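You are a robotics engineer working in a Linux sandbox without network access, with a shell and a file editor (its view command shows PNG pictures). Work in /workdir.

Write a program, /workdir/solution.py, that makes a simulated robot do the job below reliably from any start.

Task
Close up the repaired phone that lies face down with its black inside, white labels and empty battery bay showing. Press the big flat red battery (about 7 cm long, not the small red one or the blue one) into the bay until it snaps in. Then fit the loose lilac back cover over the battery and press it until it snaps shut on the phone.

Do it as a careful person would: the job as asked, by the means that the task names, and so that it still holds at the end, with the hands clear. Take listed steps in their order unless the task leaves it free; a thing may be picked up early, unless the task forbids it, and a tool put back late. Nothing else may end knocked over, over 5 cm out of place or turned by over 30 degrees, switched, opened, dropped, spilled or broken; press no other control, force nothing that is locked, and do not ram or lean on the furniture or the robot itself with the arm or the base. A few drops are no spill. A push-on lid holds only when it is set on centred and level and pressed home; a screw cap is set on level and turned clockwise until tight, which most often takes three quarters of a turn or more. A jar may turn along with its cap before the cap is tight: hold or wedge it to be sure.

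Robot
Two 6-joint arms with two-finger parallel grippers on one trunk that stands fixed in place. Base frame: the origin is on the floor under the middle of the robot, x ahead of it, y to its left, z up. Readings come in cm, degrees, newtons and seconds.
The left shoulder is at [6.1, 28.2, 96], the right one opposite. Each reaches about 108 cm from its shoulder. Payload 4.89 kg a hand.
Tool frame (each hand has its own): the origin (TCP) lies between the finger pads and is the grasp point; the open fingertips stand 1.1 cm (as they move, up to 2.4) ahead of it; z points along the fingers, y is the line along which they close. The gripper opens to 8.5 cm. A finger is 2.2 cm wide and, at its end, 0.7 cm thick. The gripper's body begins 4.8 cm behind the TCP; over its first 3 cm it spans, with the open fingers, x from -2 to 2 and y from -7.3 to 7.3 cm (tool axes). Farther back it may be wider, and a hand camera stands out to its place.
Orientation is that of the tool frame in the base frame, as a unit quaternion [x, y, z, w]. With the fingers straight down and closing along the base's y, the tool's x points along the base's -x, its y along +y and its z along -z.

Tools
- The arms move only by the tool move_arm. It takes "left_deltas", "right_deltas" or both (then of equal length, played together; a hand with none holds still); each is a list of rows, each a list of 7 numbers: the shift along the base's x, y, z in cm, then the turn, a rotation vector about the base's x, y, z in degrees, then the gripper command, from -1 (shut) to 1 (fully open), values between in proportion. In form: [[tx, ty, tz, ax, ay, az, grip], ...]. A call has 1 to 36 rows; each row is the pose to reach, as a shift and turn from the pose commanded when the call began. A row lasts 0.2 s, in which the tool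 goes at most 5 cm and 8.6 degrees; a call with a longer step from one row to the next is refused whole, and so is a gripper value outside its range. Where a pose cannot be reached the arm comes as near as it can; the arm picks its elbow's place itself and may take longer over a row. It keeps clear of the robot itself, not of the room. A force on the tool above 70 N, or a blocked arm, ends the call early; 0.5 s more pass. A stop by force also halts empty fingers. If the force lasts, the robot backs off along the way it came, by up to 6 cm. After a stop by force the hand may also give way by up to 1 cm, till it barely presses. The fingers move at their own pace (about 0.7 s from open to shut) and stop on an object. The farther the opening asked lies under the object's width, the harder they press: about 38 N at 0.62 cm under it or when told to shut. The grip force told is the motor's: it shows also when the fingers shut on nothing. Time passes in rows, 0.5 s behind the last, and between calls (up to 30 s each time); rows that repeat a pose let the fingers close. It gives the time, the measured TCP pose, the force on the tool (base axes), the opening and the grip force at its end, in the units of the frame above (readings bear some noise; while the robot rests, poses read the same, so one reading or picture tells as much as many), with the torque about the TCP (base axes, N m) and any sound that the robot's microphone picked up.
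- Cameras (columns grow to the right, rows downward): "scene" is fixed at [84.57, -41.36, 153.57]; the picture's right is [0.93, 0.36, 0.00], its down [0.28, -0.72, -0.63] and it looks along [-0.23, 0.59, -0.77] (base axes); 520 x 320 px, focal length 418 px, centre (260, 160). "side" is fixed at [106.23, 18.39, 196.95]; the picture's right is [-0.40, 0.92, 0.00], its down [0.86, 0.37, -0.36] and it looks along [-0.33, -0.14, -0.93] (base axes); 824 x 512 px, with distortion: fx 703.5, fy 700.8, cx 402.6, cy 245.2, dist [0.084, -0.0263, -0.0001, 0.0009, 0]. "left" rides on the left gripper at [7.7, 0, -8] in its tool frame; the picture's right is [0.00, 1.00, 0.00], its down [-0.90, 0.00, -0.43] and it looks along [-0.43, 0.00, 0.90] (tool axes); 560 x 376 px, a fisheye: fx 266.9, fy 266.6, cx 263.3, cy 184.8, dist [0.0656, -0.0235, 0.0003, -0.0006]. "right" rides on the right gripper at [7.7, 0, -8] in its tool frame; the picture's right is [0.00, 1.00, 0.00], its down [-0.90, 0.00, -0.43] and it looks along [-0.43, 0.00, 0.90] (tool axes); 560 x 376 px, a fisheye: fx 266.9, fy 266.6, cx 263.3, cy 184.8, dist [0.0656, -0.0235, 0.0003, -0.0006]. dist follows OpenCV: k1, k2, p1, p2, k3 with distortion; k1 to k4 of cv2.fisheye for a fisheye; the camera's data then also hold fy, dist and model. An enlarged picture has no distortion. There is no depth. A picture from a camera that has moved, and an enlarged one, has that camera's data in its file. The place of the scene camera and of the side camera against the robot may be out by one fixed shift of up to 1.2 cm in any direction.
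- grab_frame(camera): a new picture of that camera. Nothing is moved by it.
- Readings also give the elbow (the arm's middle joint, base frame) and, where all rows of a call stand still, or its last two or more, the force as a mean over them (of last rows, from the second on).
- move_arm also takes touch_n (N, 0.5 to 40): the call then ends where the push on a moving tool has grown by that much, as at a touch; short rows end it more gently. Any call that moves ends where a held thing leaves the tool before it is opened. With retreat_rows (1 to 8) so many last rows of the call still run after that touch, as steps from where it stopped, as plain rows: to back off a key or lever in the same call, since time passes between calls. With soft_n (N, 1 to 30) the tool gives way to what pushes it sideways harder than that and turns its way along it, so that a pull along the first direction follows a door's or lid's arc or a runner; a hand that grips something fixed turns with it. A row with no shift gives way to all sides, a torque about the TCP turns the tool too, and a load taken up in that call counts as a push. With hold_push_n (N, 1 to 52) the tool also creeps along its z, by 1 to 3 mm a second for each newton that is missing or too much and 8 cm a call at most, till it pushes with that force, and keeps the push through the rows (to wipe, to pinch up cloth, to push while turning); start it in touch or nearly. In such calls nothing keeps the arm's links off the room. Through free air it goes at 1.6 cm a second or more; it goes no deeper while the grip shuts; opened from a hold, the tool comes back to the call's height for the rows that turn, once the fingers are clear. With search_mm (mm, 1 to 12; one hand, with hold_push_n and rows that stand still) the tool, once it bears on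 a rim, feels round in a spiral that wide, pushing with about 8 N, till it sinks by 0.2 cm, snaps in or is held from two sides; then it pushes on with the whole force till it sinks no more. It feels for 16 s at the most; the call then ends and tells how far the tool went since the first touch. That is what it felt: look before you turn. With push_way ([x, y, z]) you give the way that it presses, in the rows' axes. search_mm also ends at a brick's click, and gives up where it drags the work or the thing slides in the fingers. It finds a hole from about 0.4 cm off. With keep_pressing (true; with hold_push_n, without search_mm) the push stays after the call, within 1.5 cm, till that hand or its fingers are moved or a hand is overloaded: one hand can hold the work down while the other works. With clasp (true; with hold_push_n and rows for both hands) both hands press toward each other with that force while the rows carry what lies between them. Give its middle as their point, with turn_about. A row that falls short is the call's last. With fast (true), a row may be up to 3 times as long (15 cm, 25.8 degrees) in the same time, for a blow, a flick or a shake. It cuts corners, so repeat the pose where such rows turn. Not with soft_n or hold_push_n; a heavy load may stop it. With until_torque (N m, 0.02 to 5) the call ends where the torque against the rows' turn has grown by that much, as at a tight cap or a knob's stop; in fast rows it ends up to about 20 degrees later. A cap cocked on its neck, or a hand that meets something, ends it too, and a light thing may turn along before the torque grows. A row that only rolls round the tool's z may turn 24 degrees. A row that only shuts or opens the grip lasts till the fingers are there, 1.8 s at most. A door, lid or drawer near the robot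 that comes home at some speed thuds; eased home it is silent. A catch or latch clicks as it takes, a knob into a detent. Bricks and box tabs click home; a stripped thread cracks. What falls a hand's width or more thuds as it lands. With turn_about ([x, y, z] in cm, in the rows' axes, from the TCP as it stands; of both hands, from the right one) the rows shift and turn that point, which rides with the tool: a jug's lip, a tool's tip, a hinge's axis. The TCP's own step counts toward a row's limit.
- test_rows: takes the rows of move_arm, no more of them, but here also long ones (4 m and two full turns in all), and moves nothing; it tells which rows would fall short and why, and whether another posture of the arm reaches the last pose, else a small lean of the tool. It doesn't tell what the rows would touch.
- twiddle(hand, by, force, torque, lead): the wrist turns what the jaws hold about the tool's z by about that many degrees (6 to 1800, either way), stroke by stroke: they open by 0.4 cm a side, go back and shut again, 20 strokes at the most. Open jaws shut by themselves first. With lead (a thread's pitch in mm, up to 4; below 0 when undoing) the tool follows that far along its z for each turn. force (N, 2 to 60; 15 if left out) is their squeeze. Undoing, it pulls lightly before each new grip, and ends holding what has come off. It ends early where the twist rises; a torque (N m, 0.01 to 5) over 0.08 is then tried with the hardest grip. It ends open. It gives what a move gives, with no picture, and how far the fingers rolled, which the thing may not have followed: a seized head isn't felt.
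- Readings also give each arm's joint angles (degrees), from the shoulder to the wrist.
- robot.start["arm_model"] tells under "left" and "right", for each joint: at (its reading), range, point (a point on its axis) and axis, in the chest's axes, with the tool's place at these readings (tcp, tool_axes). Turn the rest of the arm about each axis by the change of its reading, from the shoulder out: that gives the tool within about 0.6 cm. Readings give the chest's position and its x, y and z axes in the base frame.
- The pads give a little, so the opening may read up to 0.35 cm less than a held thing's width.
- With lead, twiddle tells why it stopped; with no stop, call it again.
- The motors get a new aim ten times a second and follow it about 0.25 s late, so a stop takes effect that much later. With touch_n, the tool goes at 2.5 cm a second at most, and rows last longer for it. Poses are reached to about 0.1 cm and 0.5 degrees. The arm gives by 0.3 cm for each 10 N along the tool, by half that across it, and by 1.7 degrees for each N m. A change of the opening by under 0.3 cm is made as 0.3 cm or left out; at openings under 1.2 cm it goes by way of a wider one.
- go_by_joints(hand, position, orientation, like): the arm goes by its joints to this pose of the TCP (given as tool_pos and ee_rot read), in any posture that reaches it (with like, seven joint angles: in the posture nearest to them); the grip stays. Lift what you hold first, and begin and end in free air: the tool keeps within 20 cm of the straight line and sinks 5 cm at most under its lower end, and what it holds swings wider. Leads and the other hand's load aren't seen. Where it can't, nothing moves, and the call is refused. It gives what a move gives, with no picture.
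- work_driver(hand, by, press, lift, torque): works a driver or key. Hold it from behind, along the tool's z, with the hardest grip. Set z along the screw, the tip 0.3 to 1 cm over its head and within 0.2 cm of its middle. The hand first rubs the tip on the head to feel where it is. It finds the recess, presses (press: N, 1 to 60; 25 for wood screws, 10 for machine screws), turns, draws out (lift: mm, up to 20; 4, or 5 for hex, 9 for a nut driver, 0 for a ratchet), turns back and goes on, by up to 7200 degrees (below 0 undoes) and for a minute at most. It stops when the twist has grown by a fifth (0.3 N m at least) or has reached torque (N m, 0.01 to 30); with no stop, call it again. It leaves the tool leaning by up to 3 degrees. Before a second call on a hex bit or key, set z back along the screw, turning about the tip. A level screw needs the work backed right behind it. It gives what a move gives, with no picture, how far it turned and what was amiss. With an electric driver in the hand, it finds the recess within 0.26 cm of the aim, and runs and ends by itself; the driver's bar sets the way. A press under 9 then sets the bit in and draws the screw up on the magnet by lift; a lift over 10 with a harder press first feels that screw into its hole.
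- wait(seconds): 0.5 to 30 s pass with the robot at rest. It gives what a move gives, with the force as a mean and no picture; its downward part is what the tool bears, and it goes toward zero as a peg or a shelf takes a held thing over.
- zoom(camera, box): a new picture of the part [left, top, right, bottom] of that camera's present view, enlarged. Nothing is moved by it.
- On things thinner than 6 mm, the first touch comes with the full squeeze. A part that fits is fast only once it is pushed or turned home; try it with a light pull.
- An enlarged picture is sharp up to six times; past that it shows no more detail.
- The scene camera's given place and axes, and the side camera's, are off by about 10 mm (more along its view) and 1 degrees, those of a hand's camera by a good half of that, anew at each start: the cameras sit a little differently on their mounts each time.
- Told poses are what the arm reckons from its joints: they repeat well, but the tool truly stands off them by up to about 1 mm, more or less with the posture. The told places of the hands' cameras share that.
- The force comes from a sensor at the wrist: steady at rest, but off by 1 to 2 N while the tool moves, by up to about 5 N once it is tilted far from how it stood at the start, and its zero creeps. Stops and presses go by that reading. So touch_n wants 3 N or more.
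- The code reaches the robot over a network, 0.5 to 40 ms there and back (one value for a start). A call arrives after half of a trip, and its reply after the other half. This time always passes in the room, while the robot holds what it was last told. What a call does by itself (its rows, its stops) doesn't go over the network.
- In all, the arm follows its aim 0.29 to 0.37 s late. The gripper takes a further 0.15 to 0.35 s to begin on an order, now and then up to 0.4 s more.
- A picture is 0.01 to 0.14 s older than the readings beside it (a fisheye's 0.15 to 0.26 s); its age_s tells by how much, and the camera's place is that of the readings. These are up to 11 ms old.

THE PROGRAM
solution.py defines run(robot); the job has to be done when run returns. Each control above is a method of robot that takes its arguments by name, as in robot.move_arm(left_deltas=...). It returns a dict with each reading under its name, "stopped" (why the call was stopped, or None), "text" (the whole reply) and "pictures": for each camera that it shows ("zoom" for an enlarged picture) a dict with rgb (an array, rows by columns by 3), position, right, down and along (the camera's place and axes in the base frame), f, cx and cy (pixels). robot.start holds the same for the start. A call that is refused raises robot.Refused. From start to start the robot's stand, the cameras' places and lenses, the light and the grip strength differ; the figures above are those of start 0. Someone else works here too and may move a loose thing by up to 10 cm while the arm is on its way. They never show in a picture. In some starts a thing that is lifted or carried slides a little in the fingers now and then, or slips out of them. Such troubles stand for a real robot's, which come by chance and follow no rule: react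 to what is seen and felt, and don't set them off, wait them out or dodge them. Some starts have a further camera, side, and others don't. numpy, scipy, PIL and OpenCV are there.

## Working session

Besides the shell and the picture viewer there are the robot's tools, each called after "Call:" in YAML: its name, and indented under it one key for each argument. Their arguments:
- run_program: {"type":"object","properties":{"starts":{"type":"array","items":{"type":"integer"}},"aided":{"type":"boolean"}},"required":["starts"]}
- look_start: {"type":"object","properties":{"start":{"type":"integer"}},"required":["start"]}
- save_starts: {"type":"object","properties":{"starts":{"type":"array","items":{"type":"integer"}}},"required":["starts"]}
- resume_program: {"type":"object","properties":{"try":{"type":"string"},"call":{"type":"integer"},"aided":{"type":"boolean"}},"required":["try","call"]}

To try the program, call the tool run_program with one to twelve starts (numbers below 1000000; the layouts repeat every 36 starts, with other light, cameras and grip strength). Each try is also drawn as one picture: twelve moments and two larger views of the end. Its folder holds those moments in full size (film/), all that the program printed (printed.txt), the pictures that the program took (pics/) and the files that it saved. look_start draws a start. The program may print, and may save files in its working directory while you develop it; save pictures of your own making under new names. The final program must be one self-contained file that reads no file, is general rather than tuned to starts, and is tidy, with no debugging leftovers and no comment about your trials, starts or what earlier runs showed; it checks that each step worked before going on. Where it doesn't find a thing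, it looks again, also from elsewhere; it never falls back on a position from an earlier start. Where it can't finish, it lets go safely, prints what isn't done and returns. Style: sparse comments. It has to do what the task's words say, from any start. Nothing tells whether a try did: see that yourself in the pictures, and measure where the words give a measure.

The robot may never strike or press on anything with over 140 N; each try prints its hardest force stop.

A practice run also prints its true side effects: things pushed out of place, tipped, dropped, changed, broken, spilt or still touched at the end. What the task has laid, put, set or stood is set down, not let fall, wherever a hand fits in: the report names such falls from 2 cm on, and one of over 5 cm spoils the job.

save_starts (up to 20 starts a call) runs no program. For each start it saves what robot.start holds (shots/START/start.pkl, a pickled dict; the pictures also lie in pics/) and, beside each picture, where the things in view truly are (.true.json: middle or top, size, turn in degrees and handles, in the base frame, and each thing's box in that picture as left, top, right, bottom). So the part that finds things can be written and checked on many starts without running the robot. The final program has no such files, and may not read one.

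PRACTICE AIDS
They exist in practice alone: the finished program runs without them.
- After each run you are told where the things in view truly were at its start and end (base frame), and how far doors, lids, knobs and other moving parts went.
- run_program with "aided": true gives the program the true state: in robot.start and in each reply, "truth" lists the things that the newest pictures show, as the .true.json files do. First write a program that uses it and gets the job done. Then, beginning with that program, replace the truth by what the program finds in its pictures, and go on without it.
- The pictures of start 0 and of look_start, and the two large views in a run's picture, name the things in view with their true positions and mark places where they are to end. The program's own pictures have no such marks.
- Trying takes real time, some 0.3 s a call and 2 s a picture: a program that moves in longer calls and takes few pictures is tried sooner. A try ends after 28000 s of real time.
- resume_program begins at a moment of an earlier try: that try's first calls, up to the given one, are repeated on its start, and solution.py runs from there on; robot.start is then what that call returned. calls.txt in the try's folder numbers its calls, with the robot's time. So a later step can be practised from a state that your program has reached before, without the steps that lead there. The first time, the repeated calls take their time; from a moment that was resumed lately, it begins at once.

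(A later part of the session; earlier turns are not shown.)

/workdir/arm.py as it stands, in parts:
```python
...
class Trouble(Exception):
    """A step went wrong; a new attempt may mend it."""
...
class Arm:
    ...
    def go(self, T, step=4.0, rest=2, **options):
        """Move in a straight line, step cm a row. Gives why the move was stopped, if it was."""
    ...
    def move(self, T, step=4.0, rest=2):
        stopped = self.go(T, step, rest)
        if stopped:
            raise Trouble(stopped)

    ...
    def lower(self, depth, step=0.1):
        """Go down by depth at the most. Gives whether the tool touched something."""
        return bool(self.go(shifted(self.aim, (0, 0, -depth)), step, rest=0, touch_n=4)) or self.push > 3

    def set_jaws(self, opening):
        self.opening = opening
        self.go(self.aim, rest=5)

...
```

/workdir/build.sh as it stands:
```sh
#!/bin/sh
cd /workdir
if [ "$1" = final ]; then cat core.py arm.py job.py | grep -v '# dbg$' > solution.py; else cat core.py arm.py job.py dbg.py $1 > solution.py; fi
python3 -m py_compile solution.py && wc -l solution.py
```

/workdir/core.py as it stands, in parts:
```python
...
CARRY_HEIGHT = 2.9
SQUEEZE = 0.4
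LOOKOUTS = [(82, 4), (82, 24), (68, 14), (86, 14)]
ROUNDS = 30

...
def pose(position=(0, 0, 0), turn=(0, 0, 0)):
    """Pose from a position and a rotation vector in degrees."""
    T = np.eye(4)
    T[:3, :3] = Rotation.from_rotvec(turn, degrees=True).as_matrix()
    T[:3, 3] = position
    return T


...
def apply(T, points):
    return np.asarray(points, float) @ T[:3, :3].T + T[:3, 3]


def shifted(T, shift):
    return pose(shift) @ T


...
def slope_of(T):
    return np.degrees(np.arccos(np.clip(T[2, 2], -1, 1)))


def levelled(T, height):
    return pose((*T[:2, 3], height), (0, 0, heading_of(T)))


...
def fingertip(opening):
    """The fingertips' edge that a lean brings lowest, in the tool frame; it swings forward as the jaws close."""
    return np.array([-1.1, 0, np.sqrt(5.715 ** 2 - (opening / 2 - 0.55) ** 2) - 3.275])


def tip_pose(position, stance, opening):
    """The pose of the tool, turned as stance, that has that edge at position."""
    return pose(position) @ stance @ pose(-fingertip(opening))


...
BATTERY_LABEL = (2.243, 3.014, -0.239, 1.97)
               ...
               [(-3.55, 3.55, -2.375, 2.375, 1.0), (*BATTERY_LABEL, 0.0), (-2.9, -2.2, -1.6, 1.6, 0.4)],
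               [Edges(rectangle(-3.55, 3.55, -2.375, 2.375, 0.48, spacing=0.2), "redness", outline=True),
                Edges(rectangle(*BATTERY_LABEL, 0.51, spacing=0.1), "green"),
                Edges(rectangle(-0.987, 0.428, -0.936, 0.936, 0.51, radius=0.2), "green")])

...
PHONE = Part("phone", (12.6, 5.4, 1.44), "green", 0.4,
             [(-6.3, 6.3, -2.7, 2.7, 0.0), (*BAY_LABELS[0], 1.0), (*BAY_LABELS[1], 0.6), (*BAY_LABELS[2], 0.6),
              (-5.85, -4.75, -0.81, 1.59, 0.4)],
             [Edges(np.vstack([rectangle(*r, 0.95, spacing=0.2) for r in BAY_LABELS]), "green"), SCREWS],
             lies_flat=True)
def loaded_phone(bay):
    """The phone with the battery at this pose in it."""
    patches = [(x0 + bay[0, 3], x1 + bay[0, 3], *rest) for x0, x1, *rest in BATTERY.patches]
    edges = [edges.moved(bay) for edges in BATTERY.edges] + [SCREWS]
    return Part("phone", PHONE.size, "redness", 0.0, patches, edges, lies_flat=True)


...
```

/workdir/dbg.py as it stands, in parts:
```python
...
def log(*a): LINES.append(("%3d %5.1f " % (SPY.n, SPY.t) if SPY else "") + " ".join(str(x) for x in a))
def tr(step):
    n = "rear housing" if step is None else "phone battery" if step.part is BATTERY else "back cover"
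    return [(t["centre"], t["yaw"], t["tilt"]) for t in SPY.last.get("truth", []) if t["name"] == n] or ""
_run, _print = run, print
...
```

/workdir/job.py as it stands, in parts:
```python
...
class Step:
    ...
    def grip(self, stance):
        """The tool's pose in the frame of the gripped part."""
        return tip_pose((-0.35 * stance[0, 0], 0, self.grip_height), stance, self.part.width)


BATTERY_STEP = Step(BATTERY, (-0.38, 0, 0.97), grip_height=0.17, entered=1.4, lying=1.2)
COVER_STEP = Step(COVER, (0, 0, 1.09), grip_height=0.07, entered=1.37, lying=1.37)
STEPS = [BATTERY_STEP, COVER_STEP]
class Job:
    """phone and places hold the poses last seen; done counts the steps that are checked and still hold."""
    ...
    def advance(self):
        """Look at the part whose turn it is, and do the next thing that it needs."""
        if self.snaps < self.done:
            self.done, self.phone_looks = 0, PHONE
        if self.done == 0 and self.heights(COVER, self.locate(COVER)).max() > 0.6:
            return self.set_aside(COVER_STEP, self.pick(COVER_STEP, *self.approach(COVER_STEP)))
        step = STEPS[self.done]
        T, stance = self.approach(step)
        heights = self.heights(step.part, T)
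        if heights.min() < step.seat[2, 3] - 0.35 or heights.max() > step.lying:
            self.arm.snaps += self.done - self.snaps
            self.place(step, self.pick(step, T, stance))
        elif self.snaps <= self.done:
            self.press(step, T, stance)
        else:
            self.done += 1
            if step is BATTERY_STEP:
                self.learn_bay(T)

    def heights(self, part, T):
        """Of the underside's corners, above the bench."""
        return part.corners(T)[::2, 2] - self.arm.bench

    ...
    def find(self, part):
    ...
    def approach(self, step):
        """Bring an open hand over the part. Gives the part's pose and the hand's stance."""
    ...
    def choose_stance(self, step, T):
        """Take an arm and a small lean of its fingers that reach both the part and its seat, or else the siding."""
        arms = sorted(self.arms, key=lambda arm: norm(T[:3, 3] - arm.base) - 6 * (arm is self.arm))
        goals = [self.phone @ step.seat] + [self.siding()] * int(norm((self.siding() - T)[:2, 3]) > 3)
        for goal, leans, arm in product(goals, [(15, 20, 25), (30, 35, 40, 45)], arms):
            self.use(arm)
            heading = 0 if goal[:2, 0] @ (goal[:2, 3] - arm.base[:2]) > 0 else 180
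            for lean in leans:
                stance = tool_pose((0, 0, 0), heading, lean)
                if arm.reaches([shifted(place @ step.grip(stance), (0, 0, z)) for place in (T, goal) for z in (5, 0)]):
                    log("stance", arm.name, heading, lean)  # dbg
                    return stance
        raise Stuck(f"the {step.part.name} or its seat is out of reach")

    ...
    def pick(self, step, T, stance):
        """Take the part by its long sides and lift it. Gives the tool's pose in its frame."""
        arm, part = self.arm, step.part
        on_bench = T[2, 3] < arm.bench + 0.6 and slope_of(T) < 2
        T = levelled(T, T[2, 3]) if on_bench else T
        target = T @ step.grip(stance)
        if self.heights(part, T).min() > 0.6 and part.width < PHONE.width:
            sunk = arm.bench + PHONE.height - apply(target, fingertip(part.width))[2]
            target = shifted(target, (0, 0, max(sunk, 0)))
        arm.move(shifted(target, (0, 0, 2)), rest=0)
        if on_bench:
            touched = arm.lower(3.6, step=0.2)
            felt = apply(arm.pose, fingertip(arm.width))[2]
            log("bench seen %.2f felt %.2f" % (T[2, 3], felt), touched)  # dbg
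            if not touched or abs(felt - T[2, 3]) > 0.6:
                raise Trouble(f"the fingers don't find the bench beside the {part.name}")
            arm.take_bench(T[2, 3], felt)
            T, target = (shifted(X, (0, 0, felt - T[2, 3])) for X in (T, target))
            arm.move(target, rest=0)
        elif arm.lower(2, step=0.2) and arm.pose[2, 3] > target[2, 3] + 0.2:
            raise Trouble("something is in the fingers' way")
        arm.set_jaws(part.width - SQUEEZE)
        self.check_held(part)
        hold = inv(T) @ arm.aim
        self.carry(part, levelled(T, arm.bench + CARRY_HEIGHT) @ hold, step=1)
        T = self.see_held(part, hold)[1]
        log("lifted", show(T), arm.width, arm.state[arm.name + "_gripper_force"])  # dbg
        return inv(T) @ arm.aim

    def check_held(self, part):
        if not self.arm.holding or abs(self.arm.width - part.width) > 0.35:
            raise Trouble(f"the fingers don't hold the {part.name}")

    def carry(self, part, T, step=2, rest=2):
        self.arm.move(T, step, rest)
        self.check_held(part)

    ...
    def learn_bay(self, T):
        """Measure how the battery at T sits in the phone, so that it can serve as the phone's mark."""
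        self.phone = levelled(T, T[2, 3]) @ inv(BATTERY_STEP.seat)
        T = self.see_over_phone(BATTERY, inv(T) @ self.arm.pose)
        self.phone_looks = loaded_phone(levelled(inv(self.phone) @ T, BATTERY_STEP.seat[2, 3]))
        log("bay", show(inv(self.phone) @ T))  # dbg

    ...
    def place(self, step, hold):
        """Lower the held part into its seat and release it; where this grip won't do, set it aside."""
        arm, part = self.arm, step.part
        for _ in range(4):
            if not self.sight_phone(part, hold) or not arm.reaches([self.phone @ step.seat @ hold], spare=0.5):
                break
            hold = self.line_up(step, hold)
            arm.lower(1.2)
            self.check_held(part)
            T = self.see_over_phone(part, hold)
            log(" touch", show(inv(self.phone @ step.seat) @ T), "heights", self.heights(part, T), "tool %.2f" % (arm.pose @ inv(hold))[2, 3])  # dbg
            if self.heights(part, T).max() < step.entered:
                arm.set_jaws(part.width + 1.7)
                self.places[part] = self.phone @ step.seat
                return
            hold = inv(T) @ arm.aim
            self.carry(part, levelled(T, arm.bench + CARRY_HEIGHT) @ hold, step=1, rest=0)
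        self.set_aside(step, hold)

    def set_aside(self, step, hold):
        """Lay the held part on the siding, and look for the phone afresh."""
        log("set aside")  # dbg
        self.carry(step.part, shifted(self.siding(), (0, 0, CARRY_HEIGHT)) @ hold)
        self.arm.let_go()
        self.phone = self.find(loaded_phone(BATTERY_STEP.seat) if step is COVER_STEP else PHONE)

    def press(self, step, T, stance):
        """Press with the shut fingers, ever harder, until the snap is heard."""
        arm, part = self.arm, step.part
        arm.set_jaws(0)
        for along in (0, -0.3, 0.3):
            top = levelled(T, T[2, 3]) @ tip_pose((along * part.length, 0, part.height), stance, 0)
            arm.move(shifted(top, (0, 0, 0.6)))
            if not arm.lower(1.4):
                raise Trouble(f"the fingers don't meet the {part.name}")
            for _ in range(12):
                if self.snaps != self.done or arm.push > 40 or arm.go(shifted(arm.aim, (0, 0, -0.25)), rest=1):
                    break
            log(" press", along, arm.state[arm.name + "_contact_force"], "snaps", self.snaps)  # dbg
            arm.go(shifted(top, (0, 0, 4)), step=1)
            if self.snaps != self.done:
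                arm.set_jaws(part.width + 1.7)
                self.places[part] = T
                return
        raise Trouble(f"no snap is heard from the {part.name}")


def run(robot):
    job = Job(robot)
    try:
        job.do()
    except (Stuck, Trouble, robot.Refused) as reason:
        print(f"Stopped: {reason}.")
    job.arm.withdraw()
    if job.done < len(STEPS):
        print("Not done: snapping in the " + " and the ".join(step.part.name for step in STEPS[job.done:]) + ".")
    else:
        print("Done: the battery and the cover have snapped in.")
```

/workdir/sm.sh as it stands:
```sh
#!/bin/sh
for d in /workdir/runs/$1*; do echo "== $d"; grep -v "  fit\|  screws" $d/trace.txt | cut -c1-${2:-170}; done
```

View /workdir/m1.png

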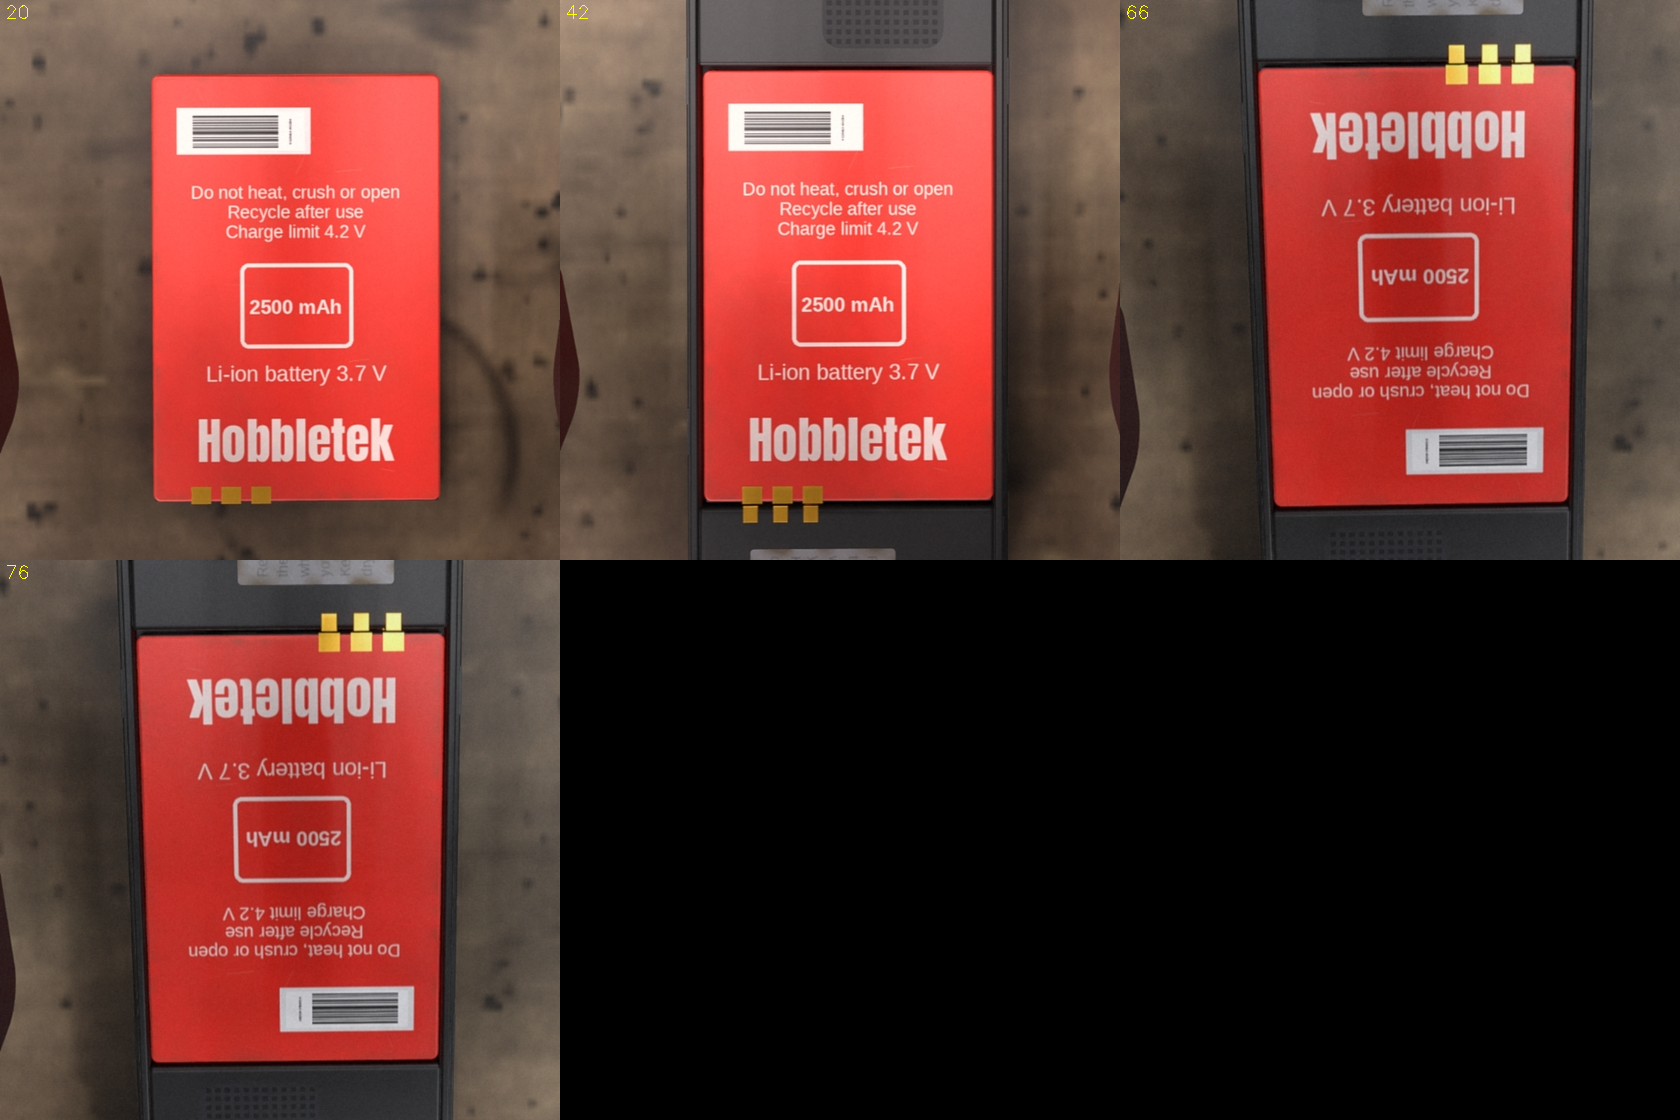

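```bash
cd /workdir && python3 - <<'E'
c=open('core.py').read()
c=c.replace("-2.375, 2.375, 0.48, spacing=0.2)","-2.375, 2.375, 0.58, spacing=0.2)").replace("*BATTERY_LABEL, 0.51,","*BATTERY_LABEL, 0.61,").replace("-0.936, 0.936, 0.51,","-0.936, 0.936, 0.61,")
c=c.replace("ROUNDS = 30","ROUNDS = 24")
open('core.py','w').write(c)
j=open('job.py').read()
j=j.replace("(-0.38, 0, 0.97)","(-0.38, 0, 0.95)")
a=j.index("        step = STEPS[self.done]\n"); b=j.index("    def heights(self")
j=j[:a]+'''        step = STEPS[self.done]
        T, stance = self.approach(step)
        snapped = self.snaps > self.done
        heights = self.heights(step.part, T)
        seated = step.seat[2, 3] - 0.35 < heights.min() and heights.max() < step.lying + 0.3 * snapped
        if seated and snapped:
            self.done += 1
            if step is BATTERY_STEP:
                self.learn_bay(T)
        elif not (seated and self.press(step, T, stance)):
            hold = self.pick(step, T, stance)
            self.arm.snaps -= snapped
            self.place(step, hold)

'''+j[b:]
j=j.replace('''        for goal, leans, arm in product(goals, [(15, 20, 25), (30, 35, 40, 45)], arms):
''','''        for goal, arm in product(goals, arms):
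''').replace("            for lean in leans:\n","            for lean in LEANS:\n")
j=j.replace('''        self.set_aside(step, hold)

    def set_aside(self, step, hold):
        """Lay the held part on the siding, and look for the phone afresh."""
''','''        self.set_aside(step, hold)
        self.phone = self.find(self.phone_looks)

    def set_aside(self, step, hold):
''').replace('''        self.phone = self.find(loaded_phone(BATTERY_STEP.seat) if step is COVER_STEP else PHONE)
''','')
a=j.index("    def press(self"); b=j.index("def run(robot)")
j=j[:a]+'''    def press(self, step, T, stance):
        """Press with the shut fingers, ever harder, until something is heard. Gives whether it was."""
        arm, part, before = self.arm, step.part, self.snaps
        arm.set_jaws(0)
        for along in (0, -0.3, 0.3):
            top = levelled(T, T[2, 3]) @ tip_pose((along * part.length, 0, part.height), stance, 0)
            arm.move(shifted(top, (0, 0, 0.6)))
            if not arm.lower(1.4):
                raise Trouble(f"the fingers don't meet the {part.name}")
            for _ in range(12):
                if self.snaps != before or arm.push > 36 or arm.go(shifted(arm.aim, (0, 0, -0.25)), rest=1):
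                    break
            log(" press", along, arm.state[arm.name + "_contact_force"], "snaps", self.snaps)  # dbg
            arm.go(shifted(top, (0, 0, 4)), step=1)
            if self.snaps != before:
                self.places[part] = T
                break
        arm.set_jaws(part.width + 1.7)
        return self.snaps != before


'''+j[b:]
open('job.py','w').write(j)
c=open('core.py').read()
c=c.replace("LOOKOUTS =","LEANS = (15, 20, 25, 30, 35, 40, 45)\nLOOKOUTS =")
open('core.py','w').write(c)
E
cat > t_lean.py <<'E'
LEANS = (40, 45)
E
./build.sh t_lean.py
```

```text
837 solution.py
```

Call:
run_program:
  starts: [26,31,32]
  aided: true

```text
start 26: the program ran to its end; ended at 135 s after 99 calls; force stops 0; side effects: none; picture: runs/025_start26/film.png
truly, at the start (base frame, cm): rear housing middle [89.0, 5.0, 79.1], turned -90.0 degrees; phone battery middle [89.0, -12.0, 78.2], turned -90.0 degrees; back cover middle [89.0, 22.0, 78.2], turned -90.0 degrees; keypad phone middle [89.0, 5.0, 78.4], turned -90.0 degrees
truly, at the end (base frame, cm): rear housing middle [89.0, 5.1, 79.1], turned -90.0 degrees; housing screw middle [86.8, -0.8, 78.8], turned -90.0 degrees; housing screw middle [91.1, -0.8, 78.8], turned -90.0 degrees; phone battery middle [89.0, 4.7, 79.2], turned -90.0 degrees; back cover middle [89.0, 5.1, 79.3], turned -90.0 degrees; keypad phone middle [89.0, 5.1, 78.4], turned -90.0 degrees
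truly, parts that move: station heat knob turns from -120 (shut) to 120 (open) degrees: -120 at the start, -120 to -120 on the way, -120 at the end; station power switch turns from -10 (shut) to 10 (open) degrees: -10 at the start, -10 to -10 on the way, -10 at the end
Done: the battery and the cover have snapped in.

start 31: the program ran to its end; ended at 144 s after 110 calls; force stops 0; side effects: none; picture: runs/025_start31/film.png
truly, at the start (base frame, cm): rear housing middle [89.0, 0.0, 79.1], turned -90.0 degrees; back cover middle [89.0, 17.0, 78.2], turned -90.0 degrees; phone battery middle [89.0, -17.0, 78.2], turned -90.0 degrees
truly, at the end (base frame, cm): rear housing middle [88.9, 0.0, 79.1], turned -90.0 degrees; housing screw middle [86.8, 5.9, 78.8], turned -90.0 degrees; housing screw middle [91.1, 5.9, 78.8], turned -90.0 degrees; phone battery middle [88.9, -0.4, 79.2], turned -90.0 degrees
truly, parts that move: station heat knob turns from -120 (shut) to 120 (open) degrees: -120 at the start, -120 to -120 on the way, -120 at the end; station power switch turns from -10 (shut) to 10 (open) degrees: -10 at the start, -10 to -10 on the way, -10 at the end
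Done: the battery and the cover have snapped in.

start 32: the program ran to its end; ended at 172 s after 132 calls; force stops 0; side effects: none; picture: runs/025_start32/film.png
truly, at the start (base frame, cm): rear housing middle [89.0, 0.0, 79.1], turned -90.0 degrees; phone battery middle [89.0, -17.0, 78.2], turned -90.0 degrees; back cover middle [89.0, 17.0, 78.2], turned -90.0 degrees; keypad phone middle [89.0, 0.0, 78.4], turned -90.0 degrees; soldering iron middle [106.5, -32.4, 81.1], turned 0.0 degrees; speaker board middle [102.5, -45.0, 78.1], turned -90.0 degrees; iron rest middle [106.5, -31.5, 80.0], turned -90.0 degrees; earphone bud middle [109.6, 47.1, 107.8], turned -91.0 degrees
truly, at the end (base frame, cm): rear housing middle [89.1, 0.2, 79.1], turned -90.0 degrees; housing screw middle [86.9, 6.0, 78.8], turned -90.0 degrees; housing screw middle [91.2, 6.1, 78.8], turned -90.0 degrees; phone battery middle [89.1, -0.2, 79.2], turned -90.0 degrees; back cover middle [89.1, 0.2, 79.3], turned -90.0 degrees; keypad phone middle [89.1, 0.2, 78.4], turned -90.0 degrees; soldering iron middle [106.5, -32.4, 81.1], turned 0.0 degrees; speaker board middle [102.5, -45.0, 78.1], turned -90.0 degrees; iron rest middle [106.5, -31.5, 80.0], turned -90.0 degrees; charging socket middle [105.5, 29.5, 78.1], turned -80.0 degrees; earphone bud middle [109.6, 47.1, 107.8], turned -91.0 degrees
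truly, parts that move: station heat knob turns from -120 (shut) to 120 (open) degrees: -120 at the start, -120 to -120 on the way, -120 at the end; station power switch turns from -10 (shut) to 10 (open) degrees: -10 at the start, -10 to -10 on the way, -10 at the end
Trying again: stopped in row 8 (right hand): the held thing left the tool; the commanded pose is now the measured one.
Trying again: stopped in row 5 (right hand): the held thing left the tool; the commanded pose is now the measured one.
Done: the battery and the cover have snapped in.
```

```bash
cd /workdir && ./sm.sh 025_start26 150 | grep -v found; ./sm.sh 025_start32 150 | grep -v "found\|stance"
```

```text
== /workdir/runs/025_start26
  8   9.3 right survey [ 0.555 -0.324  0.971] [-0.15   0.623 -0.01 ] 77.9 [466, 306, 463, 100, 243, 447]
 16  15.9 stance right 0 40
 18  28.4 above [ 89.135 -11.915  77.984] h90.10 s0.53 heights [0.049 0.091 0.067 0.11 ] [([89.0, -12.0, 78.2], -90.0, 0)]
 20  32.9 bench seen 77.98 felt 78.02 True
 24  37.9 lifted [ 89.212 -11.891  80.82 ] h90.05 s0.50 4.75 18.6
 27  40.4 phone [89.114  5.093 78.067] h90.08 s0.00 z 0.05 [([89.0, 5.0, 79.1], -90.0, 0)]
 32  43.9  hover [-0.014 -0.005  0.054] h0.07 s0.35
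 34  46.6  touch [-0.008 -0.008  0.231] h0.07 s0.32 heights [1.2   1.212 1.235 1.248] tool 79.23
 36  49.2 stance right 0 40
 38  50.5 above [89.099  4.697 78.957] h90.11 s0.62 heights [0.926 0.975 0.905 0.954] [([89.0, 4.6, 79.2], -90.0, 0)]
 44  60.4  press 0 [-3.6, 0.0, 13.4] snaps 1
 47  64.9 stance right 0 40
 49  66.1 above [89.108  4.677 78.966] h90.10 s0.52 heights [0.924 0.967 0.932 0.975] [([89.0, 4.6, 79.2], -90.0, 0)]
 50  66.1 bay [-0.4    0.002  0.945] h0.02 s0.54
 60  81.9 left survey [0.165 0.462 0.11 ] [-0.004  0.427  0.417] 77.96 [419, 198, 352, 87, 227, 339]
 61  81.9 stance left 180 40
 63  85.8 above [89.036 22.003 77.999] h89.99 s0.13 heights [0.04  0.053 0.032 0.045] [([89.0, 22.0, 78.2], -90.0, 0)]
 65  90.3 bench seen 78.00 felt 78.00 True
 69  95.1 lifted [89.083 22.006 80.862] h89.93 s0.33 5.56 19.5
 72  97.5 phone [89.011  5.026 78.008] h90.21 s0.00 z 0.01 [([89.0, 5.0, 79.1], -90.0, 0)]
 77 103.0  hover [0.024 0.013 0.021] h-0.24 s0.16
 79 105.5  touch [0.034 0.001 0.144] h-0.25 s0.15 heights [1.246 1.257 1.225 1.236] tool 79.17
 81 108.0 stance left 180 40
 83 109.3 above [88.98   5.065 79.229] h89.97 s0.13 heights [1.236 1.244 1.212 1.22 ] [([89.0, 5.0, 79.5], -90.0, 0)]
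 92 122.5  press 0 [-3.5, 0.1, 24.3] snaps 2
 95 127.3 stance left 180 40
 97 128.6 above [89.032  5.102 79.099] h89.99 s0.08 heights [1.107 1.103 1.093 1.088] [([89.0, 5.1, 79.3], -90.0, 0)]
 99 134.7 PRINT Done: the battery and the cover have snapped in.
== /workdir/runs/025_start32
  8   8.5 right survey [-0.134  0.376  0.091] [ 0.228  0.249 -0.451] 78.01 [389, 211, 352, 85, 210, 329]
 18  26.1 above [ 89.095 -17.028  77.969] h90.11 s0.68 heights [-0.044  0.005 -0.088 -0.039] [([89.0, -17.0, 78.2], -90.0, 0)]
 20  30.6 bench seen 77.97 felt 78.04 True
 24  35.5 lifted [ 89.183 -17.037  80.897] h90.07 s0.50 4.76 18.5
 26  37.6 PRINT Trying again: stopped in row 8 (right hand): the held thing left the tool; the commanded pose is now the measured one.
 33  46.0 above [89.147 -7.497 79.094] h90.01 s17.04 heights [-0.003  0.039  2.076  2.118] [([89.1, -7.6, 79.3], -90.0, 17)]
 37  53.9 PRINT Trying again: stopped in row 5 (right hand): the held thing left the tool; the commanded pose is now the measured one.
 44  62.5 above [89.297 -7.668 79.052] h90.85 s16.35 heights [-0.002  0.036  1.996  2.034] [([89.2, -7.7, 79.2], -89.0, 16)]
 49  70.2 lifted [89.409 -7.649 80.871] h90.85 s0.41 4.76 18.2
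 52  71.9 phone [89.113  0.053 78.043] h90.39 s0.00 z 0.01 [([89.0, 0.1, 79.1], -90.0, 0)]
 57  75.4  hover [-0.063 -0.005 -0.04 ] h-0.46 s0.37
 60  77.7  hover [-0.005  0.053  0.03 ] h-0.47 s0.33
 63  80.1  hover [ 0.06  -0.028  0.03 ] h-0.46 s0.29
 66  82.5  hover [-0.014  0.072 -0.023] h-0.47 s0.34
 68  85.2  touch [0.01  0.021 0.216] h-0.45 s0.32 heights [1.178 1.167 1.215 1.204] tool 79.25
 72  89.1 above [89.143 -0.366 78.997] h90.47 s0.58 heights [0.964 1.002 0.92  0.958] [([89.0, -0.3, 79.2], -90.0, 0)]
 77  97.9  press 0 [-1.6, -0.3, 9.4] snaps 1
 82 104.0 above [89.151 -0.339 78.995] h90.44 s0.46 heights [0.945 0.982 0.935 0.973] [([89.0, -0.3, 79.2], -90.0, 0)]
 83 104.0 bay [-0.405  0.008  0.933] h0.07 s0.57
 93 118.9 left survey [ 0.767 -0.001 -0.711] [-0.145 -0.261  0.202] 78.02 [465, 267, 465, 128, 259, 431]
 96 123.2 above [89.03  17.029 77.968] h89.91 s0.16 heights [-0.033 -0.042 -0.061 -0.07 ] [([89.0, 17.0, 78.2], -90.0, 0)]
 98 127.9 bench seen 77.97 felt 77.93 True
102 132.5 lifted [89.052 17.045 80.827] h89.87 s0.22 5.56 18.3
105 135.0 phone [89.047  0.217 77.942] h90.44 s0.00 z 0.01 [([89.0, 0.1, 79.1], -90.0, 0)]
110 141.0  hover [ 0.042 -0.038 -0.005] h-0.15 s0.39
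112 143.6  touch [ 0.062 -0.036  0.091] h-0.15 s0.07 heights [1.202 1.202 1.186 1.187] tool 79.14
116 147.3 above [89.093  0.279 79.132] h90.30 s0.34 heights [1.232 1.201 1.205 1.174] [([89.1, 0.2, 79.5], -90.0, 0)]
125 160.2  press 0 [-2.8, 3.5, 22.0] snaps 2
130 166.3 above [89.162  0.278 79.03 ] h90.33 s0.26 heights [1.124 1.101 1.101 1.078] [([89.1, 0.2, 79.3], -90.0, 0)]
132 172.3 PRINT Done: the battery and the cover have snapped in.
```

```bash
cd /workdir && sed -i 's/(-0.38, 0, 0.95)/(-0.39, 0, 0.95)/' job.py && cat > t_drop.py <<'E'
_line_up = Job.line_up
DROPS = {}
RNG = None
def line_up(self, step, hold):
    global RNG
    if RNG is None: RNG = np.random.default_rng(int(abs(self.robot.start["left_tool_pos"][0]) * 1000) + 7)
    DROPS[step] = DROPS.get(step, 0) + 1
    if DROPS[step] > 4: return _line_up(self, step, hold)
    way = np.sign(hold[0, 0]); small = RNG.random() < 0.5
    d = (-way * RNG.uniform(-0.7, 1.5 if small else 9), RNG.uniform(-1, 1) * (0.5 if small else 1.3), 0); yaw = RNG.uniform(-1, 1) * (3 if small else 9)
    T = levelled(self.phone @ step.seat, self.arm.bench + CARRY_HEIGHT) @ pose(d, (0, 0, yaw))
    self.carry(step.part, T @ hold)
    self.arm.set_jaws(step.part.width + 1.0)
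    log("TESTDROP", np.round(d, 2), round(yaw, 1), tr(step))
    raise Trouble("test")
Job.line_up = line_up
ROUNDS = 30
def print(*a):
    log("PRINT", *a)
    if "test" not in a[0]: _print(*a)
E
./build.sh t_drop.py
```

```text
856 solution.py
```

Call:
run_program:
  starts: [33,34,35,1,3,5]
  aided: true

```text
start 33: the program ran to its end; ended at 295 s after 245 calls; force stops 0; side effects: none; picture: runs/026_start33/film.png
truly, at the start (base frame, cm): rear housing middle [89.0, 0.0, 79.1], turned -90.0 degrees; back cover middle [89.0, 17.0, 78.2], turned -90.0 degrees; phone battery middle [89.0, -17.0, 78.2], turned -90.0 degrees; keypad phone middle [89.0, 0.0, 78.4], turned -90.0 degrees
truly, at the end (base frame, cm): rear housing middle [89.0, -0.1, 79.1], turned -90.0 degrees; back cover middle [89.0, -0.1, 79.3], turned -90.0 degrees; phone battery middle [89.0, -0.5, 79.2], turned -90.0 degrees; keypad phone middle [89.0, -0.1, 78.4], turned -90.0 degrees
truly, parts that move: station heat knob turns from -120 (shut) to 120 (open) degrees: -120 at the start, -120 to -120 on the way, -120 at the end; station power switch turns from -10 (shut) to 10 (open) degrees: -10 at the start, -10 to -10 on the way, -10 at the end
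Trying again: stopped in row 4 (left hand): the held thing left the tool; the commanded pose is now the measured one.
Done: the battery and the cover have snapped in.

start 34: the program ran to its end; ended at 218 s after 125 calls; force stops 0; side effects: phone was pushed out of place; picture: runs/026_start34/film.png
truly, at the start (base frame, cm): rear housing middle [89.0, 0.0, 79.1], turned -90.0 degrees; phone battery middle [89.0, -17.0, 78.2], turned -90.0 degrees; back cover middle [89.0, 17.0, 78.2], turned -90.0 degrees; soldering iron middle [106.5, -32.4, 81.1], turned 0.0 degrees; keypad phone middle [89.0, 0.0, 78.4], turned -90.0 degrees; speaker board middle [102.5, -45.0, 78.1], turned -90.0 degrees; iron rest middle [106.5, -31.5, 80.0], turned -90.0 degrees
truly, at the end (base frame, cm): rear housing middle [80.4, 0.4, 79.1], turned -90.0 degrees; back cover middle [89.0, 17.0, 78.2], turned -90.0 degrees; phone battery middle [80.4, 0.0, 79.2], turned -89.0 degrees; keypad phone middle [80.4, 0.4, 78.4], turned -90.0 degrees; soldering iron middle [106.5, -32.4, 81.1], turned 0.0 degrees; speaker board middle [102.5, -45.0, 78.1], turned -90.0 degrees; iron rest middle [106.5, -31.5, 80.0], turned -90.0 degrees
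truly, parts that move: station heat knob turns from -120 (shut) to 120 (open) degrees: -120 at the start, -120 to -120 on the way, -120 at the end; station power switch turns from -10 (shut) to 10 (open) degrees: -10 at the start, -10 to -10 on the way, -10 at the end
Stopped: the phone is not to be seen.
Not done: snapping in the battery and the cover.

start 35: the program ran to its end; ended at 354 s after 268 calls; force stops 0; side effects: none; picture: runs/026_start35/film.png
truly, at the start (base frame, cm): rear housing middle [89.0, 0.0, 79.1], turned -90.0 degrees; phone battery middle [89.0, -17.0, 78.2], turned -90.0 degrees; keypad phone middle [89.0, 0.0, 78.4], turned -90.0 degrees; back cover middle [89.0, 17.0, 78.2], turned -90.0 degrees
truly, at the end (base frame, cm): rear housing middle [89.7, 0.1, 79.1], turned -89.0 degrees; phone battery middle [89.7, -0.3, 79.2], turned -90.0 degrees; back cover middle [89.7, 0.1, 79.3], turned -90.0 degrees; keypad phone middle [89.7, 0.1, 78.4], turned -89.0 degrees
truly, parts that move: station heat knob turns from -120 (shut) to 120 (open) degrees: -120 at the start, -120 to -120 on the way, -120 at the end; station power switch turns from -10 (shut) to 10 (open) degrees: -10 at the start, -10 to -10 on the way, -10 at the end
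Trying again: stopped in row 5 (right hand): the held thing left the tool; the commanded pose is now the measured one.
Trying again: stopped in row 6 (right hand): the held thing left the tool; the commanded pose is now the measured one.
Trying again: the fingers don't hold the battery.
Trying again: stopped in row 5 (left hand): the held thing left the tool; the commanded pose is now the measured one.
Trying again: stopped in row 4 (left hand): the held thing left the tool; the commanded pose is now the measured one.
Done: the battery and the cover have snapped in.

start 1: the program ran to its end; ended at 397 s after 330 calls; force stops 0; side effects: none; picture: runs/026_start1/film.png
truly, at the start (base frame, cm): rear housing middle [89.0, 5.0, 79.1], turned -90.0 degrees; back cover middle [89.0, 22.0, 78.2], turned -90.0 degrees; keypad phone middle [89.0, 5.0, 78.4], turned -90.0 degrees; charging socket middle [105.5, 34.5, 78.1], turned -80.0 degrees; charging socket middle [104.5, 52.6, 78.1], turned -40.0 degrees
truly, at the end (base frame, cm): rear housing middle [89.2, 5.0, 79.1], turned -90.0 degrees; back cover middle [89.2, 5.0, 79.3], turned -89.0 degrees; phone battery middle [89.2, 4.6, 79.2], turned -89.0 degrees; charging socket middle [105.5, 34.5, 78.1], turned -80.0 degrees; keypad phone middle [89.2, 5.0, 78.4], turned -90.0 degrees; charging socket middle [104.5, 52.6, 78.1], turned -40.0 degrees
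truly, parts that move: station heat knob turns from -120 (shut) to 120 (open) degrees: -120 at the start, -120 to -120 on the way, -120 at the end; station power switch turns from -10 (shut) to 10 (open) degrees: -10 at the start, -10 to -10 on the way, -10 at the end
Trying again: stopped in row 5 (right hand): the held thing left the tool; the commanded pose is now the measured one.
Trying again: stopped in row 5 (right hand): the held thing left the tool; the commanded pose is now the measured one.
Trying again: stopped in row 5 (right hand): the held thing left the tool; the commanded pose is now the measured one.
Trying again: stopped in row 5 (right hand): the held thing left the tool; the commanded pose is now the measured one.
Trying again: stopped in row 5 (right hand): the held thing left the tool; the commanded pose is now the measured one.
Done: the battery and the cover have snapped in.

start 3: the program ran to its end; ended at 309 s after 248 calls; force stops 0; side effects: none; picture: runs/026_start3/film.png
truly, at the start (base frame, cm): rear housing middle [84.0, 5.0, 79.1], turned -90.0 degrees; back cover middle [84.0, 22.0, 78.2], turned -90.0 degrees; keypad phone middle [84.0, 5.0, 78.4], turned -90.0 degrees; phone battery middle [84.0, -12.0, 78.2], turned -90.0 degrees
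truly, at the end (base frame, cm): rear housing middle [84.1, 5.0, 79.1], turned -90.0 degrees; back cover middle [84.1, 5.0, 79.3], turned -90.0 degrees; phone battery middle [84.1, 4.6, 79.2], turned -90.0 degrees; keypad phone middle [84.1, 5.0, 78.4], turned -90.0 degrees
truly, parts that move: station heat knob turns from -120 (shut) to 120 (open) degrees: -120 at the start, -120 to -120 on the way, -120 at the end; station power switch turns from -10 (shut) to 10 (open) degrees: -10 at the start, -10 to -10 on the way, -10 at the end
Done: the battery and the cover have snapped in.

start 5: the program ran to its end; ended at 312 s after 258 calls; force stops 0; side effects: none; picture: runs/026_start5/film.png
truly, at the start (base frame, cm): rear housing middle [89.0, 0.0, 79.1], turned -90.0 degrees; phone battery middle [89.0, -17.0, 78.2], turned -90.0 degrees; keypad phone middle [89.0, 0.0, 78.4], turned -90.0 degrees
truly, at the end (base frame, cm): rear housing middle [89.1, 0.0, 79.1], turned -90.0 degrees; phone battery middle [89.1, -0.4, 79.2], turned -90.0 degrees; back cover middle [89.1, 0.0, 79.3], turned -90.0 degrees; keypad phone middle [89.1, 0.0, 78.4], turned -90.0 degrees
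truly, parts that move: station heat knob turns from -120 (shut) to 120 (open) degrees: -120 at the start, -120 to -120 on the way, -120 at the end; station power switch turns from -10 (shut) to 10 (open) degrees: -10 at the start, -10 to -10 on the way, -10 at the end
Done: the battery and the cover have snapped in.
```

```bash
cd /workdir && ./sm.sh 026_start34 150 | grep -v "stance" | tail -22;  ./sm.sh 026_start35 150 | grep -v "found\|stance\|hover" | sed -n 5,32p; ./sm.sh 026_start1 150 | grep -v "found\|stance\|hover" | sed -n 5,26p
```

```text
== /workdir/runs/026_start34
  8   8.6 right survey [-0.167  0.014  0.471] [ 0.263 -0.471 -0.083] 78.03 [442, 297, 436, 123, 220, 351]
 11  14.9 found phone [89.032 -0.014 78.046] h90.11 s0.00
 13  14.9 found battery [ 88.957 -16.955  78.094] h90.03 s0.15
 15  14.9 found cover [89.063 17.021 77.98 ] h90.00 s0.12
 18  27.0 above [ 89.088 -17.001  78.067] h90.11 s0.44 heights [0.003 0.032 0.036 0.065] [([89.0, -17.0, 78.2], -90.0, 0)]
 20  31.8 bench seen 78.07 felt 78.00 True
 24  36.6 lifted [ 89.197 -17.035  80.872] h90.12 s0.55 4.77 19.5
 27  39.0 phone [89.092 -0.044 78.022] h90.08 s0.00 z 0.03 [([89.0, 0.0, 79.1], -90.0, 0)]
 30  43.1 TESTDROP [-0.14  0.04  0.  ] 2.6 [([88.9, -0.4, 79.4], -90.0, 6)]
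 30  43.1 PRINT Trying again: test.
 34  47.0 found battery [88.913 -0.371 79.176] h89.82 s6.57
 40  51.3 above [88.922 -0.398 79.133] h89.84 s6.74 heights [0.851 1.411 0.863 1.422] [([88.9, -0.4, 79.4], -90.0, 6)]
 45  63.3 lifted [88.98  -0.416 80.897] h89.79 s2.75 4.87 11.3
 66  88.4 set aside
104 172.8 left survey [ 0.488 -0.045  0.414] [0.023 0.034 0.565] 78.09 [391, 236, 379, 106, 204, 297]
124 208.4 PRINT Stopped: the phone is not to be seen.
125 217.5 PRINT Not done: snapping in the battery and the cover.
 23  35.0 PRINT Trying again: stopped in row 5 (right hand): the held thing left the tool; the commanded pose is now the measured one.
 30  42.0 above [ 89.142 -16.928  77.978] h90.31 s0.55 heights [-0.067 -0.023 -0.047 -0.002] [([89.0, -17.0, 78.2], -90.0, 0)]
 32  46.4 bench seen 77.98 felt 78.01 True
 36  51.0 lifted [ 89.257 -16.942  80.88 ] h90.31 s0.69 4.75 19.8
 38  52.9 PRINT Trying again: stopped in row 6 (right hand): the held thing left the tool; the commanded pose is now the measured one.
 45  60.7 above [ 88.951 -10.579  78.024] h91.42 s0.54 heights [-0.015  0.029 -0.005  0.039] [([88.9, -10.7, 78.2], -89.0, 0)]
 47  65.5 bench seen 78.02 felt 78.03 True
 51  70.1 lifted [ 89.036 -10.577  80.879] h91.33 s0.41 4.75 19.0
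 54  71.9 phone [89.109  0.025 78.044] h90.02 s0.00 z 0.01 [([89.0, 0.0, 79.1], -90.0, 0)]
 57  75.8 TESTDROP [ 0.1  -0.25  0.  ] -0.5 [([89.1, -0.4, 79.4], -90.0, 6)]
 57  75.8 PRINT Trying again: test.
 64  83.5 above [89.242 -0.26  79.231] h89.76 s6.01 heights [1.44  0.94  1.46  0.961] [([89.1, -0.4, 79.4], -90.0, 6)]
 67  89.3 PRINT Trying again: the fingers don't hold the battery.
 75  97.5 above [89.784 -0.262 78.981] h90.34 s0.51 heights [0.928 0.97  0.93  0.973] [([89.7, -0.3, 79.2], -90.0, 0)]
 81 107.3  press 0 [-1.5, -1.0, 12.0] snaps 1
 87 113.2 above [89.822 -0.279 78.96 ] h90.34 s0.50 heights [0.898 0.935 0.923 0.961] [([89.7, -0.4, 79.2], -90.0, 0)]
 88 113.2 bay [-0.371  0.002  0.972] h-0.25 s0.62
 98 128.5 left survey [-0.418  0.665 -0.478] [ 0.186 -0.533 -0.221] 78.17 [342, 134, 216, 62, 140, 300]
102 133.9 above [89.    17.097 78.136] h90.15 s0.23 heights [-0.011 -0.01  -0.063 -0.061] [([89.0, 17.0, 78.2], -90.0, 0)]
104 138.6 bench seen 78.14 felt 77.96 True
108 143.4 lifted [88.964 17.108 80.854] h90.16 s0.19 5.55 16.6
111 145.9 phone [89.701  0.165 78.047] h90.58 s0.00 z 0.08 [([89.7, 0.0, 79.1], -90.0, 0)]
114 149.7 TESTDROP [ 1.81 -0.44  0.  ] 8.1 [([90.3, 1.9, 79.6], -81.0, 4)]
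114 149.7 PRINT Trying again: test.
127 174.1 above [90.257  2.055 79.35 ] h99.30 s4.40 heights [1.392 1.783 0.988 1.379] [([90.3, 1.9, 79.6], -81.0, 4)]
132 181.3 lifted [90.178  2.07  80.912] h99.18 s2.79 5.55 19.3
135 183.0 phone [89.717  0.192 78.02 ] h90.72 s0.00 z 0.06 [([89.7, 0.0, 79.1], -89.0, 0)]
138 187.0 TESTDROP [-0.31 -0.15  0.  ] -0.8 [([89.9, -0.3, 79.6], -90.0, 4)]
 25  37.8 PRINT Trying again: stopped in row 5 (right hand): the held thing left the tool; the commanded pose is now the measured one.
 34  45.5 above [ 89.196 -12.126  78.059] h90.09 s0.41 heights [0.017 0.05  0.006 0.039] [([89.1, -12.1, 78.2], -90.0, 0)]
 36  50.4 bench seen 78.06 felt 78.00 True
 39  54.9 PRINT Trying again: stopped in row 5 (right hand): the held thing left the tool; the commanded pose is now the measured one.
 48  63.1 above [ 89.437 -12.317  78.033] h90.22 s0.48 heights [-0.     0.036  0.027  0.063] [([89.3, -12.3, 78.2], -90.0, 0)]
 50  67.9 bench seen 78.03 felt 78.02 True
 53  72.7 PRINT Trying again: stopped in row 5 (right hand): the held thing left the tool; the commanded pose is now the measured one.
 62  80.8 above [ 89.518 -12.466  77.993] h90.18 s0.43 heights [-0.046 -0.01  -0.044 -0.008] [([89.4, -12.4, 78.2], -90.0, 0)]
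 64  85.8 bench seen 77.99 felt 78.03 True
 68  90.8 lifted [ 89.592 -12.427  80.888] h90.21 s0.45 4.75 17.3
 71  93.4 phone [89.081  4.949 78.03 ] h90.08 s0.00 z 0.00 [([89.0, 5.0, 79.1], -90.0, 0)]
 74  97.8 TESTDROP [0.5  0.33 0.  ] 1.3 [([88.8, 4.9, 79.7], -89.0, 0)]
 74  97.8 PRINT Trying again: test.
 84 106.1 above [88.825  4.881 79.452] h91.23 s0.54 heights [1.404 1.449 1.396 1.44 ] [([88.8, 4.9, 79.7], -89.0, 0)]
 89 114.1 lifted [88.931  4.902 80.89 ] h91.38 s0.47 4.75 18.6
 92 116.1 phone [89.094  4.962 78.041] h90.07 s0.00 z 0.01 [([89.0, 5.0, 79.1], -90.0, 0)]
 95 120.4 TESTDROP [0.64 0.29 0.  ] 0.8 [([88.8, 5.1, 79.7], -91.0, 0)]
 95 120.4 PRINT Trying again: test.
104 128.6 above [88.884  5.071 79.473] h89.52 s0.43 heights [1.425 1.461 1.425 1.46 ] [([88.8, 5.1, 79.7], -91.0, 0)]
109 136.6 lifted [88.999  5.079 80.922] h89.54 s0.31 4.75 17.8
112 138.7 phone [89.116  4.945 78.028] h90.09 s0.00 z -0.00 [([89.0, 5.0, 79.1], -90.0, 0)]
115 142.6 TESTDROP [-4.12 -0.06  0.  ] -1.7 [([88.8, 0.0, 79.7], -93.0, 0)]
```

```bash
cd /workdir && python3 - <<'E'
j=open('job.py').read()
a=j.index("        on_bench = T[2, 3]"); b=j.index("        arm.move(shifted(target, (0, 0, 2)), rest=0)")
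j=j[:a]+'''        on_bench = T[2, 3] < arm.bench + 0.6 and slope_of(T) < 2
        T = levelled(T, T[2, 3]) if on_bench else T
        target = T @ step.grip(stance)
        if self.heights(part, T).min() > 0.6 and part.width < PHONE.width:
            # Keep both fingers above the phone; closing, they push a part with one side in the bay to that side.
            roll = np.degrees(np.arcsin(T[2, 1]))
            T = T @ pose(turn=(-roll, 0, 0)) @ pose((0, -0.5 * np.sign(roll) * (abs(roll) > 3), 0))
            target = T @ step.grip(stance)
            sunk = arm.bench + PHONE.height + 0.07 - apply(target, fingertip(part.width))[2]
            target = shifted(target, (0, 0, max(sunk, 0)))
'''+j[b:]
j=j.replace("if not self.arm.holding or abs(self.arm.width - part.width) > 0.35:","if not (self.arm.holding and -0.3 < self.arm.width - part.width < 0.08):")
open('job.py','w').write(j)
t=open('t_drop.py').read()
t=t.replace("small = RNG.random() < 0.5","small = RNG.random() < 0.75").replace("RNG.uniform(-0.7, 1.5 if small else 9)","RNG.uniform(-0.3, 0.3) * RNG.choice([0.3, 1, 3]) if small else -way * RNG.uniform(0, 9)").replace("-way * RNG.uniform(-0.3","RNG.uniform(-0.3").replace("(0.5 if small else 1.3)","RNG.choice([0.2, 0.6, 1.3])").replace("(3 if small else 9)","RNG.choice([1, 3, 9])")
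t=t.replace('''    log("TESTDROP"''','''    log("TESTDROP"''')
# keep dropping even after a part has fallen in: take the test only while not seated
open('t_drop.py','w').write(t); print(t)
E
./build.sh t_drop.py
```

```text
_line_up = Job.line_up
DROPS = {}
RNG = None
def line_up(self, step, hold):
    global RNG
    if RNG is None: RNG = np.random.default_rng(int(abs(self.robot.start["left_tool_pos"][0]) * 1000) + 7)
    DROPS[step] = DROPS.get(step, 0) + 1
    if DROPS[step] > 4: return _line_up(self, step, hold)
    way = np.sign(hold[0, 0]); small = RNG.random() < 0.75
    d = (RNG.uniform(-0.3, 0.3) * RNG.choice([0.3, 1, 3]) if small else -way * RNG.uniform(0, 9), RNG.uniform(-1, 1) * RNG.choice([0.2, 0.6, 1.3]), 0); yaw = RNG.uniform(-1, 1) * RNG.choice([1, 3, 9])
    T = levelled(self.phone @ step.seat, self.arm.bench + CARRY_HEIGHT) @ pose(d, (0, 0, yaw))
    self.carry(step.part, T @ hold)
    self.arm.set_jaws(step.part.width + 1.0)
    log("TESTDROP", np.round(d, 2), round(yaw, 1), tr(step))
    raise Trouble("test")
Job.line_up = line_up
ROUNDS = 30
def print(*a):
    log("PRINT", *a)
    if "test" not in a[0]: _print(*a)

860 solution.py
```

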